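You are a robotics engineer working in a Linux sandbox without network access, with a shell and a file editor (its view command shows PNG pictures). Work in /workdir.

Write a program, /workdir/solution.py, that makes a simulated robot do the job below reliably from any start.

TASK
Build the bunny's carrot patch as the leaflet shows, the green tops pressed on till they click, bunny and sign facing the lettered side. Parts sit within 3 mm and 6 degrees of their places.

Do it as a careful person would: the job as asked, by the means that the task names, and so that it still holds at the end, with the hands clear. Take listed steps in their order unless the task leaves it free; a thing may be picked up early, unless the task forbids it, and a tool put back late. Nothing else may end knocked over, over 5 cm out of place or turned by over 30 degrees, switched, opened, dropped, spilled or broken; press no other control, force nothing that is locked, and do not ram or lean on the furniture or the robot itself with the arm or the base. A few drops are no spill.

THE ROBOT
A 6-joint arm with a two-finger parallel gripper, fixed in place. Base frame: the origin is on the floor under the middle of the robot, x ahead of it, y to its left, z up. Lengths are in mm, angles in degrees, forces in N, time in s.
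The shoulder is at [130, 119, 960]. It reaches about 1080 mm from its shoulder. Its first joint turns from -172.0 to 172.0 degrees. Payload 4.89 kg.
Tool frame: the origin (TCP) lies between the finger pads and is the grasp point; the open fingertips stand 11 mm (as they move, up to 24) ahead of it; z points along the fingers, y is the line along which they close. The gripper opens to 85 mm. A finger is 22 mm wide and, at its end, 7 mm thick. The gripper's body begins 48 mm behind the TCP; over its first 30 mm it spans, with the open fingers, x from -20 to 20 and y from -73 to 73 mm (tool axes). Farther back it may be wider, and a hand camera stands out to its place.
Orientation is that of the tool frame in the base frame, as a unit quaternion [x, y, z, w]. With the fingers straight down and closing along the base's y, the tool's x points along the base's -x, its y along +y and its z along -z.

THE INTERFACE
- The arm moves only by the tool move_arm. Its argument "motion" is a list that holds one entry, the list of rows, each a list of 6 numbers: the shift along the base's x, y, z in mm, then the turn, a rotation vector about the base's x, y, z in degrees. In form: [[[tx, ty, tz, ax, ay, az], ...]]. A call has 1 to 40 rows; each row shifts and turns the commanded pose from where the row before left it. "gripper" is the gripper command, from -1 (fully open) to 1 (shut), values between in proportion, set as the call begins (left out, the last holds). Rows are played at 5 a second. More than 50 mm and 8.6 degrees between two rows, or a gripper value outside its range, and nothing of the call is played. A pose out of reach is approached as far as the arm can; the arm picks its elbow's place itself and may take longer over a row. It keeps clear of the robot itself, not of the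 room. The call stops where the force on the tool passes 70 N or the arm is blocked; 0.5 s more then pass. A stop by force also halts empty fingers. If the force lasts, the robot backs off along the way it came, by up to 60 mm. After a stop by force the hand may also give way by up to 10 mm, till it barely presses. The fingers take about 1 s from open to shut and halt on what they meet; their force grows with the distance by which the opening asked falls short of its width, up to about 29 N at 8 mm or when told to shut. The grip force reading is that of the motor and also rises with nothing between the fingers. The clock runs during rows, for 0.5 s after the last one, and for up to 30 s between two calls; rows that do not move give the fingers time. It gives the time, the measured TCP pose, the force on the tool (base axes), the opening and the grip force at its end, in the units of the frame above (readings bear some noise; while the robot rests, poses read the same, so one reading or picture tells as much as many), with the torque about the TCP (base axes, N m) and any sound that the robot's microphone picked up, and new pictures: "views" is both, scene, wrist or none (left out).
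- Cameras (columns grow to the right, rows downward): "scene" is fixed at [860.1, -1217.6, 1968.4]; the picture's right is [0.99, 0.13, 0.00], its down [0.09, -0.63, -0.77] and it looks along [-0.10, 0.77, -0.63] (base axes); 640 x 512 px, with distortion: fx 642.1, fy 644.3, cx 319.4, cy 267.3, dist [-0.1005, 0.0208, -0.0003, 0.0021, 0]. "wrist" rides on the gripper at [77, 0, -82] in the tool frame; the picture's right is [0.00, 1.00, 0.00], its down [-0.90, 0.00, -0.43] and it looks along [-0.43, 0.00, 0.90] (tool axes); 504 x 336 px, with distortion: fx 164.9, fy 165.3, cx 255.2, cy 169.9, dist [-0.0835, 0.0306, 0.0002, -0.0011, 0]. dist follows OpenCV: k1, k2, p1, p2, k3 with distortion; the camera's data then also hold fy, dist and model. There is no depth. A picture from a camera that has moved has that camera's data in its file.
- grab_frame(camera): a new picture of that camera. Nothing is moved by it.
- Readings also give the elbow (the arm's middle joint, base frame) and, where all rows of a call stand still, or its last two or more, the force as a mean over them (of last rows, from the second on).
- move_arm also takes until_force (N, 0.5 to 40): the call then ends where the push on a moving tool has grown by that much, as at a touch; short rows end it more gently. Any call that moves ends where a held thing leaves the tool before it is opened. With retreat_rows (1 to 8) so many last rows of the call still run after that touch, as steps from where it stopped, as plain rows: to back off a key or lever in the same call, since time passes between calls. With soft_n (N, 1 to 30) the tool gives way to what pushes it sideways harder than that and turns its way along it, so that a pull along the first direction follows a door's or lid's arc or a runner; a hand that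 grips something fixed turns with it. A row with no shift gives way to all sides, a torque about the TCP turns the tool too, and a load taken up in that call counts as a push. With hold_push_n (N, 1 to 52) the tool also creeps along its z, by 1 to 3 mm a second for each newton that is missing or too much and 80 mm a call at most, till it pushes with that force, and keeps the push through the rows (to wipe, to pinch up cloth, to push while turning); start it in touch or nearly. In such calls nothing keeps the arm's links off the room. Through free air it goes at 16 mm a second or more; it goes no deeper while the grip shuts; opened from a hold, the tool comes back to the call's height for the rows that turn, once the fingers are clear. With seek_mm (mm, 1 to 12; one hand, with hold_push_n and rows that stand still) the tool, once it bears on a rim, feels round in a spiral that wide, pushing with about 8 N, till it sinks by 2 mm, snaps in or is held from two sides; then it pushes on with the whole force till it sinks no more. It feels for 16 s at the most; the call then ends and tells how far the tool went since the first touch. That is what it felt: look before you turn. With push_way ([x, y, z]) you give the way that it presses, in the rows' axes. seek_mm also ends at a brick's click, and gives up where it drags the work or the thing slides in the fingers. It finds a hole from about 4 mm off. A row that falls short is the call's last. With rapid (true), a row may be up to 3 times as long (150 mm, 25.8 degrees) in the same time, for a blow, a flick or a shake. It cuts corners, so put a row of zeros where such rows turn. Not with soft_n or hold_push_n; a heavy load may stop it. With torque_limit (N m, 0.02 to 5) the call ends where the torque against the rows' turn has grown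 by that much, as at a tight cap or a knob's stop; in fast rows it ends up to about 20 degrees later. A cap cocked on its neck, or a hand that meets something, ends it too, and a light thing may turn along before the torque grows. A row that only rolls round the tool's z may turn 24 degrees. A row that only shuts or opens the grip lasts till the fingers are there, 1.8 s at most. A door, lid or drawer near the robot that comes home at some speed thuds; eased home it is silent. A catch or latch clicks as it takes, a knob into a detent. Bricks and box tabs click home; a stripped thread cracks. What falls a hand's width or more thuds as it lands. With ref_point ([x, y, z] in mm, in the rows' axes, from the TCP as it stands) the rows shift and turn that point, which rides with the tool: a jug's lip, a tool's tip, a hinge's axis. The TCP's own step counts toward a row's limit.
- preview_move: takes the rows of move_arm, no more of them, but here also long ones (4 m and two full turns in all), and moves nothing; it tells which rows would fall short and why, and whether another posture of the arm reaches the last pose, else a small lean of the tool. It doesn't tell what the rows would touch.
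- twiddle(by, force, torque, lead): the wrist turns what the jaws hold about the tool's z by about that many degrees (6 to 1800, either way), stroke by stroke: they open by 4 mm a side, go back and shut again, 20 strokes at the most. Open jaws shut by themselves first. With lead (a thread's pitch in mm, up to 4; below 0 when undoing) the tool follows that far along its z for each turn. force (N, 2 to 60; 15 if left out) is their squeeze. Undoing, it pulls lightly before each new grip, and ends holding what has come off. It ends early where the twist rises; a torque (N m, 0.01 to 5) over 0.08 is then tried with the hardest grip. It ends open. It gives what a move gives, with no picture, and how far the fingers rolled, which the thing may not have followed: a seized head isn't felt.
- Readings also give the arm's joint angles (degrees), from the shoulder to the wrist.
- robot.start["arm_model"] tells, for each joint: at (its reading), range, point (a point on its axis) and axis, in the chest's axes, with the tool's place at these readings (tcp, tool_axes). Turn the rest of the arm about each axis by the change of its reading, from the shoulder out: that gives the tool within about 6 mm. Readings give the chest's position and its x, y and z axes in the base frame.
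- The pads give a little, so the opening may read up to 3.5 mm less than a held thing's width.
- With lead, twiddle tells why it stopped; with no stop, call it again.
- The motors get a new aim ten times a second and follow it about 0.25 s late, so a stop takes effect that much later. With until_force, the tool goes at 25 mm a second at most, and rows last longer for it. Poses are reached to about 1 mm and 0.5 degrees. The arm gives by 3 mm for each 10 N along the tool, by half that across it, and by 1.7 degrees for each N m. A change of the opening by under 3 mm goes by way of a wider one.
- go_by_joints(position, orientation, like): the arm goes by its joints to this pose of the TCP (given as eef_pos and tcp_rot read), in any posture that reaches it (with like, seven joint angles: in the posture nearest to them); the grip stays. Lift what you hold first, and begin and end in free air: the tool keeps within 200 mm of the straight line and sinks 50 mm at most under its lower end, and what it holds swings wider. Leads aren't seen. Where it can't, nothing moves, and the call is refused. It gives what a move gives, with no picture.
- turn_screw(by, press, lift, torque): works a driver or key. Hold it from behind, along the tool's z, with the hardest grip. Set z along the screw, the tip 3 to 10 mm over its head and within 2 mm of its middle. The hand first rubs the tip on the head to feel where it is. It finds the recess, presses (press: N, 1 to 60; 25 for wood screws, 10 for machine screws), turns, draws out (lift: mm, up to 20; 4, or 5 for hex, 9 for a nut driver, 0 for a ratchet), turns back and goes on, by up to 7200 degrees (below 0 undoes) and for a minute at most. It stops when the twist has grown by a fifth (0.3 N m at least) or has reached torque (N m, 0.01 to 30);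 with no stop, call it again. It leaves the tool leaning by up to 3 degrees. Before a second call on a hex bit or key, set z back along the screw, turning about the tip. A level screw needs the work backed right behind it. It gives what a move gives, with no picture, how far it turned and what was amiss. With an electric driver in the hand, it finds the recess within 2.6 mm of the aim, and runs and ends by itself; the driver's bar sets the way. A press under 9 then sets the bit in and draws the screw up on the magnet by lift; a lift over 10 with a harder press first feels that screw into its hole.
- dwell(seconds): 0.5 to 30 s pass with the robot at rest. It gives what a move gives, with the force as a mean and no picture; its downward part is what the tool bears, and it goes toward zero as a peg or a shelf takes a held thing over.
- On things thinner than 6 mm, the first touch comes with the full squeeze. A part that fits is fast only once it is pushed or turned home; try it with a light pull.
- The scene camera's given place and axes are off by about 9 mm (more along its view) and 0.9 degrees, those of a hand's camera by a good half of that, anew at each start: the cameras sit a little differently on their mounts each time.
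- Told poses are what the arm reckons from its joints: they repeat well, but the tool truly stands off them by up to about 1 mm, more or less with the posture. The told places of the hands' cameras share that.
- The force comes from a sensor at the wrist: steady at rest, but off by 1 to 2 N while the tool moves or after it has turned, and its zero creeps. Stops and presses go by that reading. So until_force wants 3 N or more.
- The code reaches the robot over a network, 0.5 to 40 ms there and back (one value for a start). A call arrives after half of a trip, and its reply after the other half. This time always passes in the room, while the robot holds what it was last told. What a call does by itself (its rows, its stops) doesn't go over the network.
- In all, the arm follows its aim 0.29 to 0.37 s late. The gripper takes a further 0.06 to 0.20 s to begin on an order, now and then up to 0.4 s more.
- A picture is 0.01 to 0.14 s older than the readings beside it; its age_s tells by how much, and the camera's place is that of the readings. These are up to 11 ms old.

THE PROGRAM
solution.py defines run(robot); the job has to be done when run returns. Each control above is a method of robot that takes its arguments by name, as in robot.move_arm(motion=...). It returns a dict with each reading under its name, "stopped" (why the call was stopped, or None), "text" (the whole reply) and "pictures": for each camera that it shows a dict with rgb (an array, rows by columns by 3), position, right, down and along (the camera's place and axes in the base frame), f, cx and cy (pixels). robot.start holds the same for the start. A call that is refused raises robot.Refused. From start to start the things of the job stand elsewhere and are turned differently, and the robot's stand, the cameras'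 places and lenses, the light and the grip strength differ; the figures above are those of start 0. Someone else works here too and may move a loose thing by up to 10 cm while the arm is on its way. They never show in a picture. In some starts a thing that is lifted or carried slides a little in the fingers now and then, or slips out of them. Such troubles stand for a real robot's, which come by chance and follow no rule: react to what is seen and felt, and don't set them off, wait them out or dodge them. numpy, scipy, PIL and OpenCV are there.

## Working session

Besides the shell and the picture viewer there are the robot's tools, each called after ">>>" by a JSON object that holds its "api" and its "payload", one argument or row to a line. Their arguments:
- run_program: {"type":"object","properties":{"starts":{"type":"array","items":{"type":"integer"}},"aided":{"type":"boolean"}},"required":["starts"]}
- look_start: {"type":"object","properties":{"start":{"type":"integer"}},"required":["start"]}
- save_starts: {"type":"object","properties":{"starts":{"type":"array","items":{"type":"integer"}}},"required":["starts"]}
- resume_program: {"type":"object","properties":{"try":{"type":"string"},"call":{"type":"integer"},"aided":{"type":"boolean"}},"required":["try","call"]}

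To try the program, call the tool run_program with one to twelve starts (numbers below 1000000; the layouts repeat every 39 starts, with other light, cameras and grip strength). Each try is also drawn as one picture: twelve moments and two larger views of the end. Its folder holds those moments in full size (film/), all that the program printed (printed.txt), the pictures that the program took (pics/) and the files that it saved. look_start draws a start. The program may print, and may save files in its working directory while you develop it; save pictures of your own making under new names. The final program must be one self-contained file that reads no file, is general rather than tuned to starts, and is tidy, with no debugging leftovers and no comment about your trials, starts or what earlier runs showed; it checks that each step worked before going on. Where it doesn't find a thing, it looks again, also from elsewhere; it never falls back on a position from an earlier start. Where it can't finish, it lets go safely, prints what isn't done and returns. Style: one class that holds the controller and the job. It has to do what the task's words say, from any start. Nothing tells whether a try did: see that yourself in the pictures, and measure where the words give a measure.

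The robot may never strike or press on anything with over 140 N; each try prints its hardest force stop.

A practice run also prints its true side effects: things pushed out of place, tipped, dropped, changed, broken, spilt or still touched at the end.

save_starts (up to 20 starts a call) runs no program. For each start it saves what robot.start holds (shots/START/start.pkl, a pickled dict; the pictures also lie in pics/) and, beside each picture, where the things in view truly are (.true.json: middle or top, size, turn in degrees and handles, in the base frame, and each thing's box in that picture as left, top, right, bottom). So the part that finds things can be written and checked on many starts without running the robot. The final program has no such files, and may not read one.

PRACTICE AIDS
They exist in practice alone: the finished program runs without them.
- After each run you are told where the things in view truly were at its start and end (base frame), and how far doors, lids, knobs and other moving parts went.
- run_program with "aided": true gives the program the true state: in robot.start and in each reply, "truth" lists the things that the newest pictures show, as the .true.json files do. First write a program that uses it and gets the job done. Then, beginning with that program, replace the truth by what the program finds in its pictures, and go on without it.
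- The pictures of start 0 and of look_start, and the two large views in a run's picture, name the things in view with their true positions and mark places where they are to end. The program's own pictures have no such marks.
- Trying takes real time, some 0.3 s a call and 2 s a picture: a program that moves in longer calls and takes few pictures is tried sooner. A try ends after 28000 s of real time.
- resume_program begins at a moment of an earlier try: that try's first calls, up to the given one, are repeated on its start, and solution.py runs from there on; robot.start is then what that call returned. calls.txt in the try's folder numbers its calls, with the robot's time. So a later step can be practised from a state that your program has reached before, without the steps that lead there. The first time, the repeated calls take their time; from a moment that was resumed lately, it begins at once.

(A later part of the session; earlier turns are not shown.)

View /workdir/runs/027_start212/film.png

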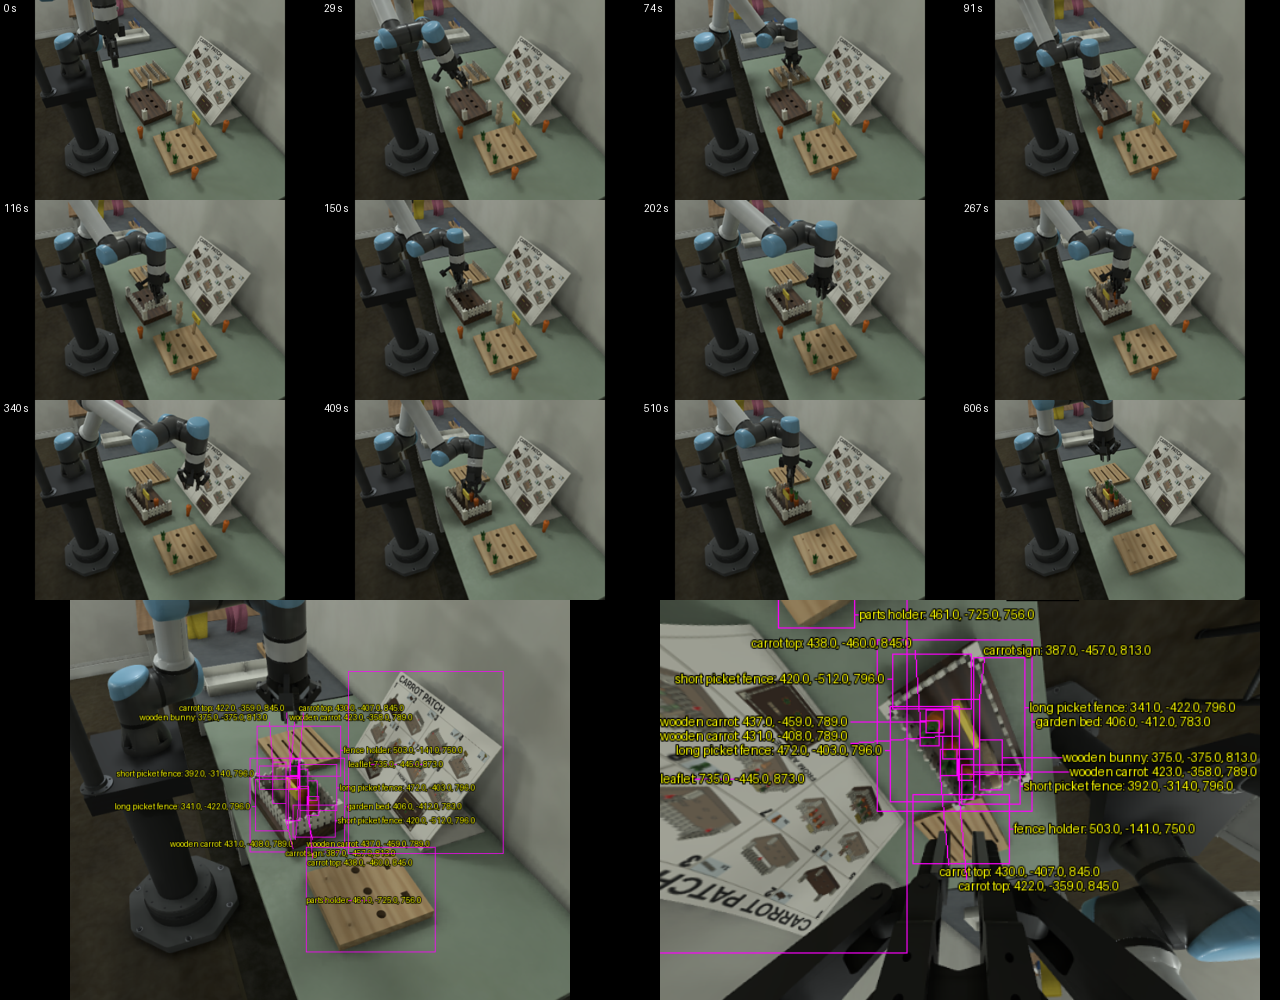

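```bash
cd /workdir && cat > tmp/meas.py <<'E'
import numpy as np, sys
# bed x y yaw | 2 short, 2 long, 3 carrots, bunny, sign, 3 tops: x y z yaw
D={
211:"551 -332 -93|557 -233 796 -3;547 -432 796 -3;618 -336 796 -93;485 -329 796 -93;524 -380 789 0;528 -331 789 0;529 -281 789 0;576 -376 813 -93;579 -292 813 -93;524 -381 845 0;529 -282 845 0;528 -331 845 0",
212:"406 -412 98|420 -512 796 8;392 -314 796 8;341 -422 796 -82;472 -403 796 -82;437 -459 789 0;431 -408 789 0;423 -358 789 0;375 -375 813 98;387 -457 813 98;438 -460 845 0;430 -407 845 0;422 -359 845 0",
213:"505 -306 -87|499 -206 796 -176;510 -406 796 -176;571 -303 796 93;439 -310 796 94;477 -258 789 0;480 -308 789 0;484 -357 789 0;534 -346 813 -86;528 -262 813 -87;483 -357 845 0;481 -309 845 0;478 -259 845 0",
214:"511 -340 75|537 -244 796 -16;485 -436 796 -15;448 -322 796 -105;575 -358 796 -105;520 -395 789 0;534 -346 789 0;547 -298 789 0;497 -293 813 75;474 -374 813 75;548 -299 845 0;534 -347 845 0;521 -396 845 0",
216:"594 -285 92|597 -385 796 2;590 -186 796 2;528 -288 796 -88;659 -282 796 -88;619 -334 789 0;615 -234 789 0;617 -284 789 0;566 -245 813 92;570 -328 813 92;617 -284 845 0;616 -234 845 0;619 -335 845 0",
217:"452 -392 -144|533 -333 796 -54;371 -450 796 -54;491 -445 796 -144;413 -339 796 -144;478 -342 789 0;397 -402 789 0;437 -372 789 0;432 -437 813 -144;501 -388 813 -144;398 -403 845 0;437 -373 845 0;478 -343 845 0",
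218:"561 -409 -169|659 -391 796 -79;464 -429 796 -79;574 -475 796 11;549 -345 796 11;556 -385 789 0;605 -376 789 0;507 -395 789 0;525 -443 813 -169;608 -427 813 -169;507 -396 845 0;605 -377 845 0;556 -386 845 0",
219:"414 -395 -90|414 -295 796 0;413 -495 796 -1;480 -396 796 -90;348 -395 796 -90;390 -444 789 0;390 -345 789 0;389 -395 789 0;439 -437 813 -90;440 -352 813 -90;389 -445 845 0;390 -345 845 0;390 -396 845 0",
220:"495 -455 -106|468 -552 796 -16;523 -359 796 -16;558 -473 796 -106;432 -437 796 -106;458 -497 789 0;473 -449 789 0;485 -400 789 0;508 -502 813 -106;532 -421 813 -106;484 -400 845 0;459 -498 845 0;472 -449 845 0",
221:"473 -337 49|539 -263 796 -41;406 -412 796 -41;423 -293 796 -132;522 -380 796 49;524 -316 789 0;457 -391 789 0;491 -354 789 0;482 -289 813 49;426 -352 813 48;523 -315 845 0;457 -392 845 0;491 -353 845 0",
222:"638 -270 -100|655 -172 796 -10;619 -368 796 -10;702 -283 796 -100;573 -258 796 -100;622 -217 789 0;613 -266 789 0;604 -316 789 0;656 -316 813 -100;671 -233 813 -100;614 -267 845 0;605 -316 845 0;623 -218 845 0",
223:"423 -336 164|519 -363 796 -105;326 -309 796 -106;404 -400 796 -16;441 -273 796 -16;380 -299 789 0;430 -312 789 0;477 -327 789 0;375 -350 813 164;457 -372 813 164;430 -313 845 0;381 -300 845 0;478 -327 845 0",
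}
P={'s':[(-100,0),(100,0)],'l':[(0,66),(0,-66)],'c':[(-50,-24),(0,-24),(50,-24)],'b':[(42,26)],'g':[(-42,26)]}
P['t']=P['c']; Z=dict(s=796,l=796,c=789,b=813,g=813,t=845)
for k,v in D.items():
    b,r=v.split('|'); bx,by,yaw=map(float,b.split()); a=np.radians(yaw); R=np.array([[np.cos(a),-np.sin(a)],[np.sin(a),np.cos(a)]])
    out={}; ang=0; used=set()
    for kind,row in zip('ssllcccbgttt',r.split(';')):
        x,y,z,t=map(float,row.split()); loc=R.T@(np.array([x-bx,y-by]))
        d=[np.hypot(np.linalg.norm(loc-p),z-Z[kind]) for p in P[kind]]; used.add((kind,int(np.argmin(d))))
        out[kind]=max(out.get(kind,0),min(d))
        if kind in 'bg': ang=max(ang,abs((t-yaw+180)%360-180))
        if kind in 'sl': ang=max(ang,abs((t-yaw-(90 if kind=='s' else 0)+90)%180-90))
    print(k,len(used),{q:round(float(w),1) for q,w in out.items()},'turn',ang)
E
python3 tmp/meas.py; for s in 212 218 217 214; do echo == $s; cut -d' ' -f4- runs/027_start$s/calls.txt | sort | uniq -c; done; ls runs/027_start212/pics | head -5; ls runs/027_start212/pics | wc -l; ls runs/027_start212/film
```

```text
211 12 {'s': 1.2, 'l': 1.2, 'c': 1.0, 'b': 1.4, 'g': 0.6, 't': 1.4} turn 0
212 12 {'s': 1.0, 'l': 0.9, 'c': 1.4, 'b': 1.1, 'g': 0.9, 't': 2.2} turn 0
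213 12 {'s': 0.8, 'l': 0.6, 'c': 1.6, 'b': 1.0, 'g': 1.0, 't': 1.7} turn 1.0
214 12 {'s': 0.6, 'l': 1.2, 'c': 1.3, 'b': 0.4, 'g': 1.0, 't': 1.5} turn 1.0
216 12 {'s': 1.1, 'l': 1.2, 'c': 1.3, 'b': 1.2, 'g': 0.5, 't': 1.1} turn 0
217 12 {'s': 0.8, 'l': 0.4, 'c': 1.2, 'b': 1.5, 'g': 0.4, 't': 1.2} turn 0
218 12 {'s': 1.5, 'l': 1.3, 'c': 0.6, 'b': 0.5, 'g': 0.9, 't': 1.2} turn 0
219 12 {'s': 1.0, 'l': 1.0, 'c': 1.0, 'b': 1.0, 'g': 1.0, 't': 1.0} turn 1.0
220 12 {'s': 1.0, 'l': 0.5, 'c': 1.2, 'b': 0.7, 'g': 0.9, 't': 1.8} turn 0
221 12 {'s': 1.5, 'l': 0.9, 'c': 1.4, 'b': 1.3, 'g': 0.4, 't': 2.0} turn 1.0
222 12 {'s': 1.7, 'l': 1.8, 'c': 1.9, 'b': 0.3, 'g': 0.2, 't': 1.4} turn 0
223 12 {'s': 1.0, 'l': 1.0, 'c': 1.6, 'b': 0.7, 'g': 1.0, 't': 1.0} turn 1.0
== 212
    105 grab_frame
    181 move_arm
== 218
    142 grab_frame
    229 move_arm
== 217
     94 grab_frame
    160 move_arm
== 214
     93 grab_frame
    159 move_arm
000_scene.json
000_scene.png
000_wrist.json
000_wrist.png
003_wrist.json
214
00_0s.png
01_29s.png
02_74s.png
03_91s.png
04_116s.png
05_150s.png
06_202s.png
07_267s.png
08_340s.png
09_409s.png
10_510s.png
11_606s.png
```

```bash
cd /workdir && cat > tmp/sheet.py <<'E'
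import sys,glob,cv2,numpy as np,os
run,a,b=sys.argv[1],int(sys.argv[2]),int(sys.argv[3])
fs=[f for f in sorted(glob.glob(f'/workdir/runs/{run}/pics/*_wrist.png')) if a<=int(os.path.basename(f)[:3])<=b]
ims=[]
for f in fs:
    im=cv2.resize(cv2.imread(f),(252,168),interpolation=cv2.INTER_AREA); im=(255*(im/255.)**0.75).astype(np.uint8)
    cv2.putText(im,os.path.basename(f)[:3],(3,14),0,0.5,(0,255,255),1); ims.append(im)
n=7
while len(ims)%n: ims.append(np.zeros_like(ims[0]))
cv2.imwrite(sys.argv[4],np.vstack([np.hstack(ims[i:i+n]) for i in range(0,len(ims),n)])); print(len(fs))
E
python3 tmp/sheet.py 027_start212 100 215 tmp/a.png; python3 tmp/sheet.py 027_start218 115 262 tmp/b.png
for s in 211 212 214 217 218 220 221; do echo $s $(cut -d' ' -f4 runs/027_start$s/calls.txt | cut -c1 | tr -d '\n'); done
```

```text
39
51
211 mmgmgmgmgmgmgmgmgmgmgmgmgmgmmgmgmmgmgmgmmmmmgmmgmgmmgmgmgmmmmmgmmgmgmmgmgmgmmmmmgmgmmgmgmmgmgmgmmmmgmgmmgmgmmgmgmgmmmmgmmgmgmmgmgmgmmmmgmmgmgmmgmgmgmmmmgmmgmgmmgmgmgmmmmgmmgmgmmgmgmgmmmmgmmgmgmmgmgmgmmmmgmmgmgmmgmgmgmmmmgmmgmgmmgmgmgmmmmmgmgmgmgmgm
212 mmgmgmgmgmgmgmgmgmgmgmgmgmgmmgmgmmgmgmgmmmmmgmmgmgmmgmgmgmmmmmgmmgmgmmgmgmgmmmmmgmgmmgmgmmgmgmgmmmmgmgmmgmgmmgmgmgmgmmmmgmmgmgmmgmgmgmmmmgmmgmgmmgmgmgmmmmmmgmgmgmgmgmgmgmmgmgmmgmgmgmmmmgmmgmgmmgmgmgmmmmgmmgmgmmgmgmgmmmmgmmgmgmmgmgmgmmmmgmmgmgmmgmgmgmmmmgmmgmgmmgmgmgmmmmgmmmmmgmgmgmgmgm
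214 mmgmgmgmgmgmgmgmgmgmgmgmgmgmmgmgmmgmgmgmmmmmgmmgmgmmgmgmgmmmmmgmmgmgmmgmgmgmmmmmgmgmmgmgmmgmgmgmgmmmmgmgmmgmgmmgmgmgmmmmgmmgmgmmgmgmgmmmmgmmgmgmmgmgmgmmmmgmmgmgmmgmgmgmmmmgmmgmgmmgmgmgmgmmmmgmmgmgmmgmgmgmmmmgmmgmgmmgmgmgmmmmgmmgmgmmgmgmgmmmmmgmgmgmgmgm
217 mmgmgmgmgmgmgmgmgmgmgmgmgmgmmgmgmmgmgmgmmmmmgmmgmgmmgmgmgmmmmmgmmgmgmmgmgmgmmmmmgmgmmgmgmmgmgmgmmmmgmgmmgmgmmgmgmgmmmmgmmgmgmmgmgmgmmmmgmmgmgmmgmgmgmmmmgmmgmgmmgmgmgmmmmgmmgmgmmgmgmgmgmmmmgmmgmgmmgmgmgmgmmmmgmmgmgmmgmgmgmmmmgmmgmgmmgmgmgmgmmmmmgmgmgmgmgm
218 mmgmgmgmgmgmgmgmgmgmgmgmgmgmgmgmgmgmgmgmgmgmgmgmmgmgmmgmgmgmmmmmgmmgmgmmgmgmgmmmmmgmmgmgmmgmmgmgmgmgmgmgmgmmgmgmmgmgmgmmmmmgmgmmgmgmmgmgmgmmmmgmgmmgmgmmgmgmgmmmmmgmgmgmgmmmgmgmmmmmgmgmgmgmgmgmgmgmgmgmgmmgmgmmgmgmgmmmmmgmgmgmgmmgmgmmgmgmgmmmmgmmgmgmmgmgmgmmmmgmmgmgmmgmgmgmmmmgmmgmgmmgmgmgmmmmgmmgmgmmgmgmgmmmmgmmgmgmmgmgmgmmmmgmmgmgmmgmgmgmmmmgmmgmgmmgmgmgmmmmmgmgmgmgmgm
220 mmgmgmgmgmgmgmgmgmgmgmgmgmgmmgmgmmgmgmgmmmmmgmmgmgmmgmgmgmmmmmgmmgmgmmgmgmgmmmmmgmgmmgmgmmgmgmgmmmmgmgmgmmgmgmmgmmgmgmmmmgmmgmgmmgmgmgmmmmgmmgmgmmgmgmgmmmmgmmgmgmmgmgmgmmmmgmmgmgmmgmgmgmmmmgmmgmgmmgmgmgmmmmgmmgmgmmgmgmgmmmmgmmgmgmmgmgmgmmmmmgmgmgmgmgm
221 mmgmgmgmgmgmgmgmgmgmgmgmgmgmmgmgmmgmgmgmmmmmgmmgmgmmgmgmgmmmmmgmmgmgmmgmgmgmmmmmgmgmmgmgmmgmgmgmmmmgmgmgmmgmgmmgmgmgmmmmgmmgmgmmgmgmgmmmmgmmgmgmmgmgmgmmmmgmmgmgmmgmgmgmmmmgmmgmgmmgmgmgmmmmgmmgmgmmgmgmgmmmmgmmgmgmmgmgmgmmmmgmmgmgmmgmgmgmmmmmgmgmgmgmgm
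```

View /workdir/tmp/a.png

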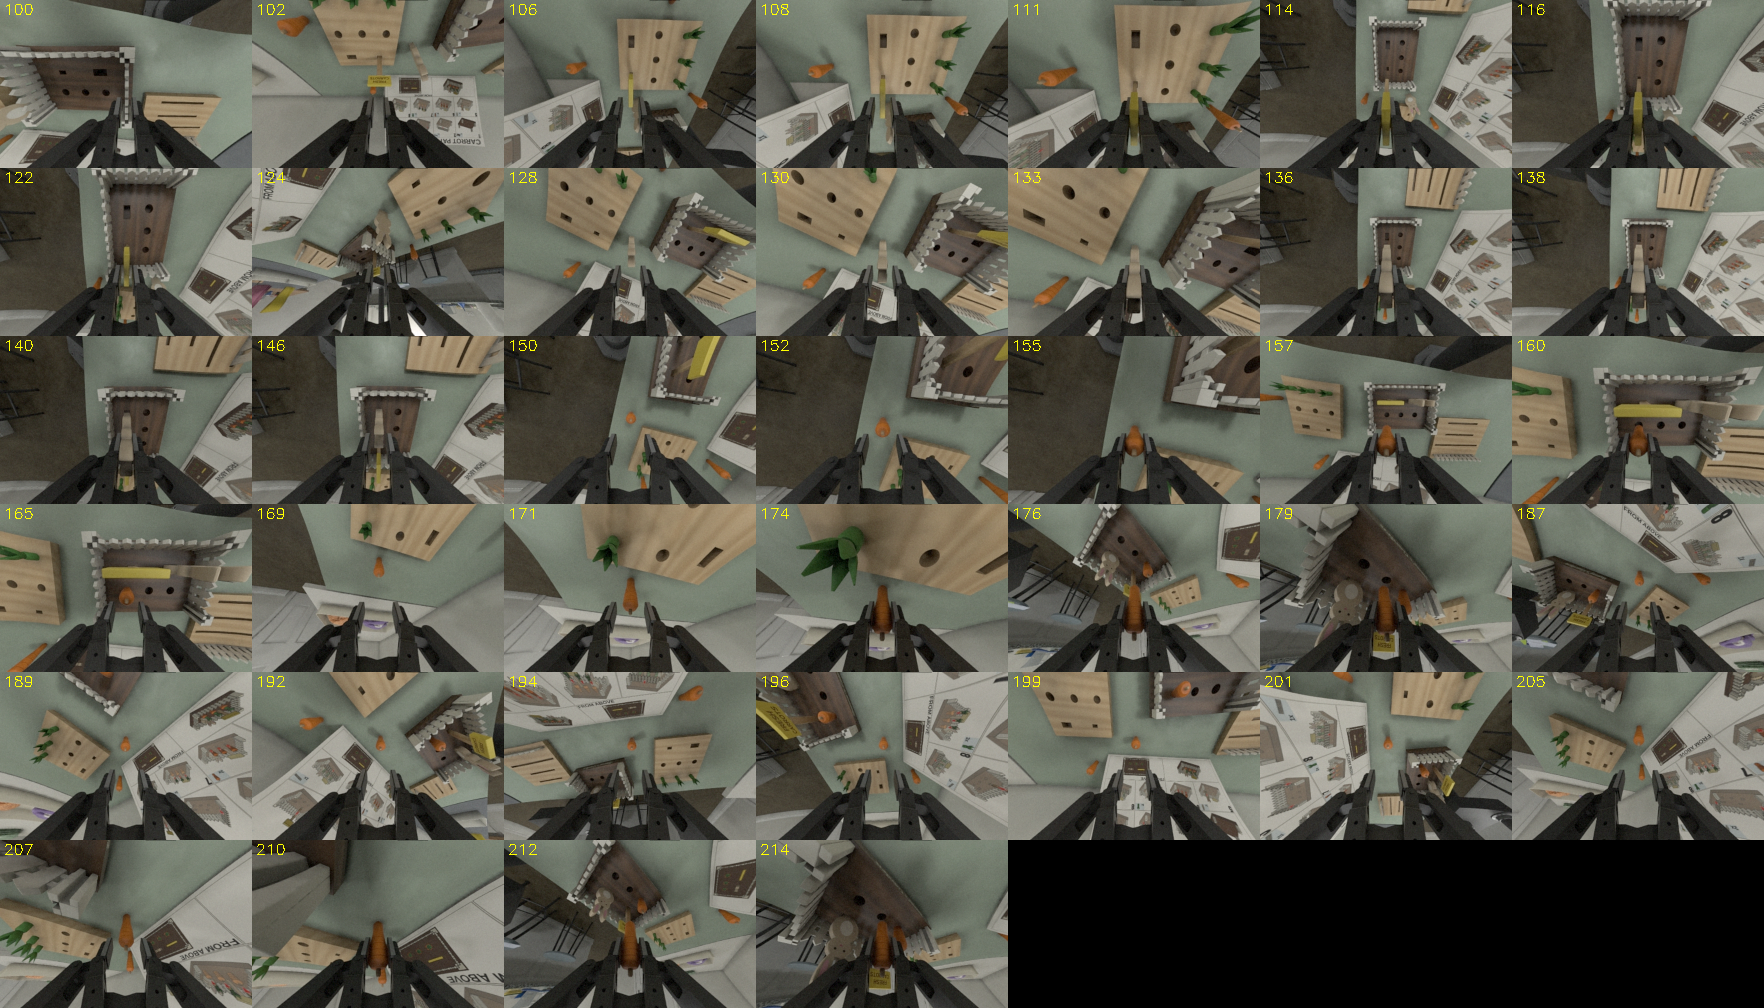

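View /workdir/tmp/b.png

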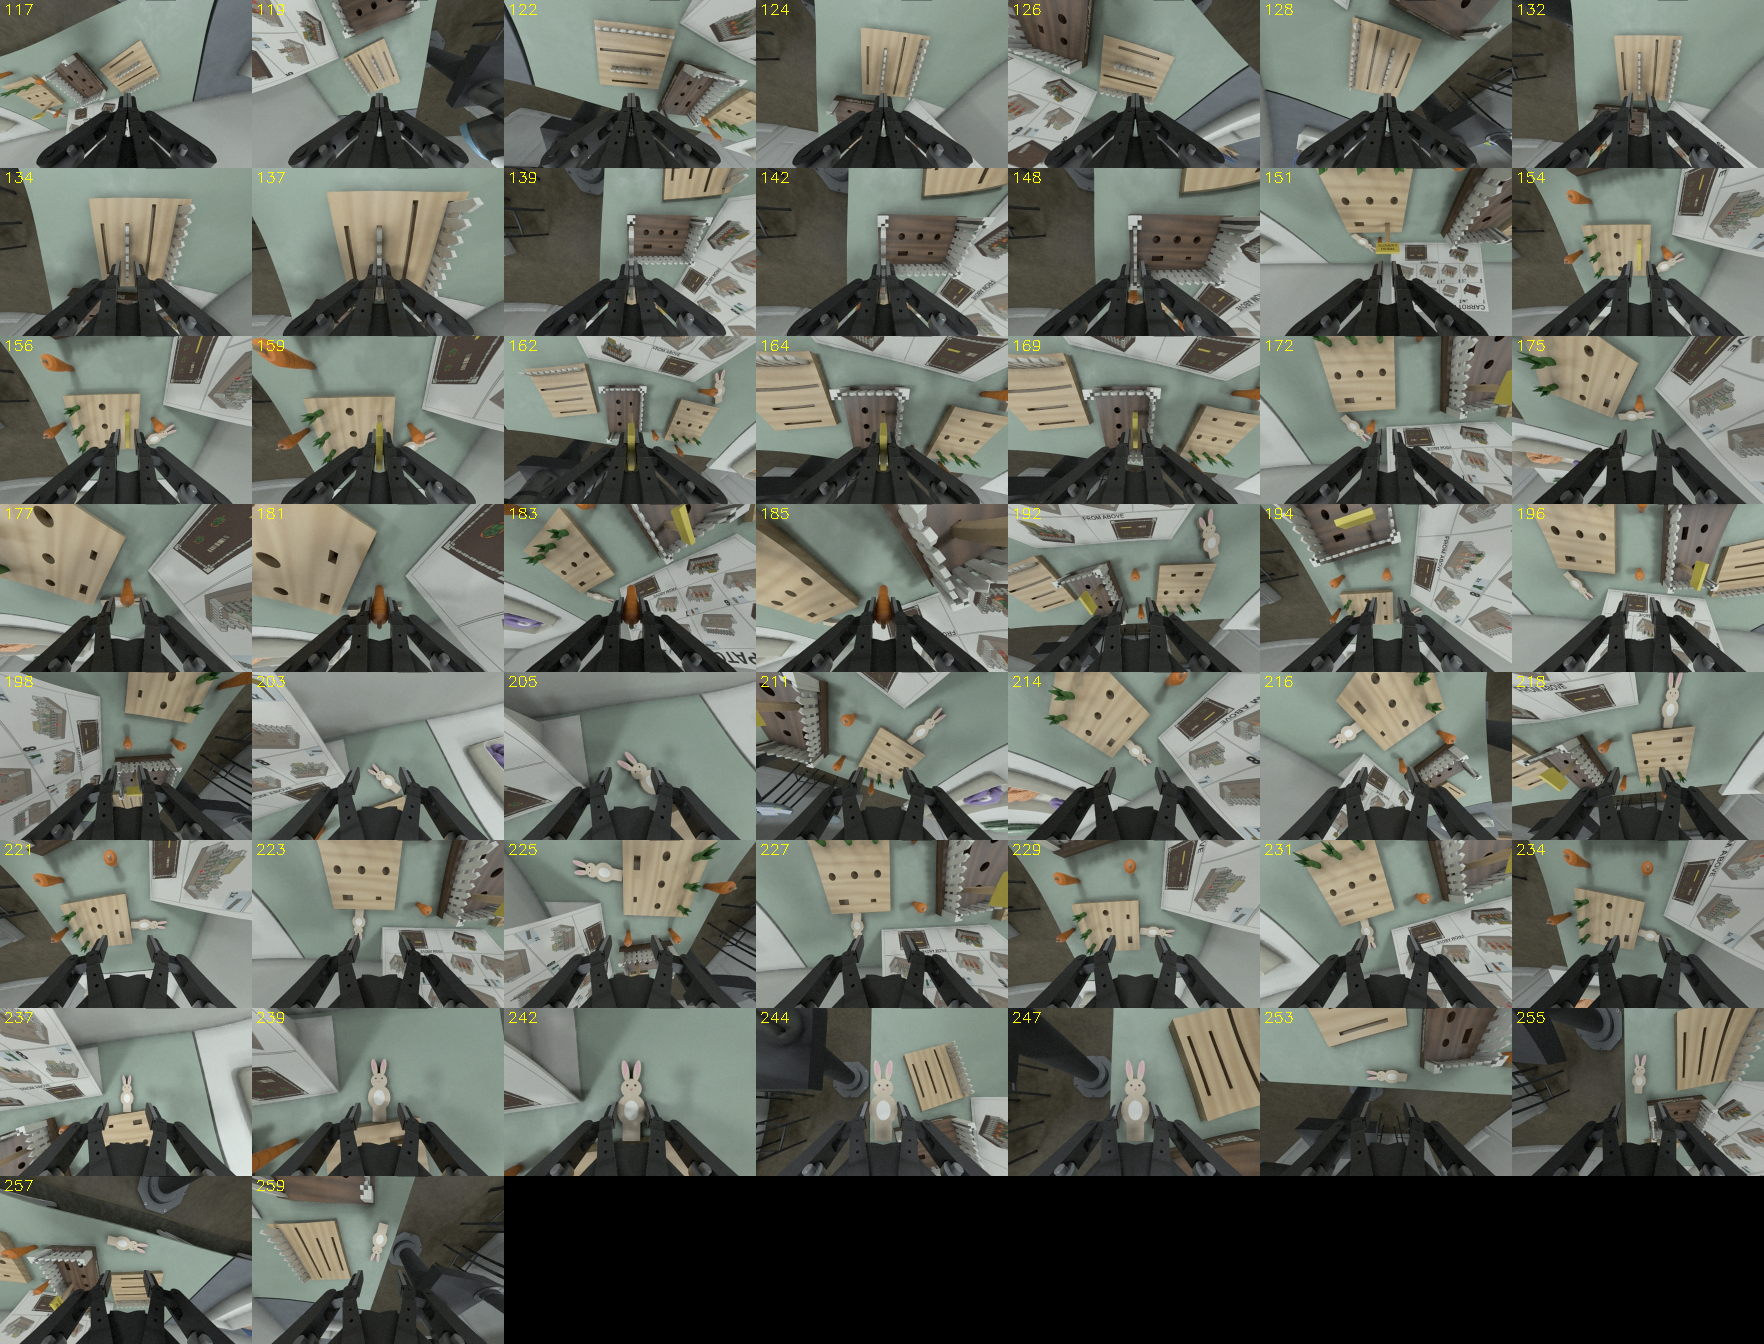

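```bash
cd /workdir && python3 tmp/sheet.py 027_start218 100 117 tmp/a.png
```

```text
6
```

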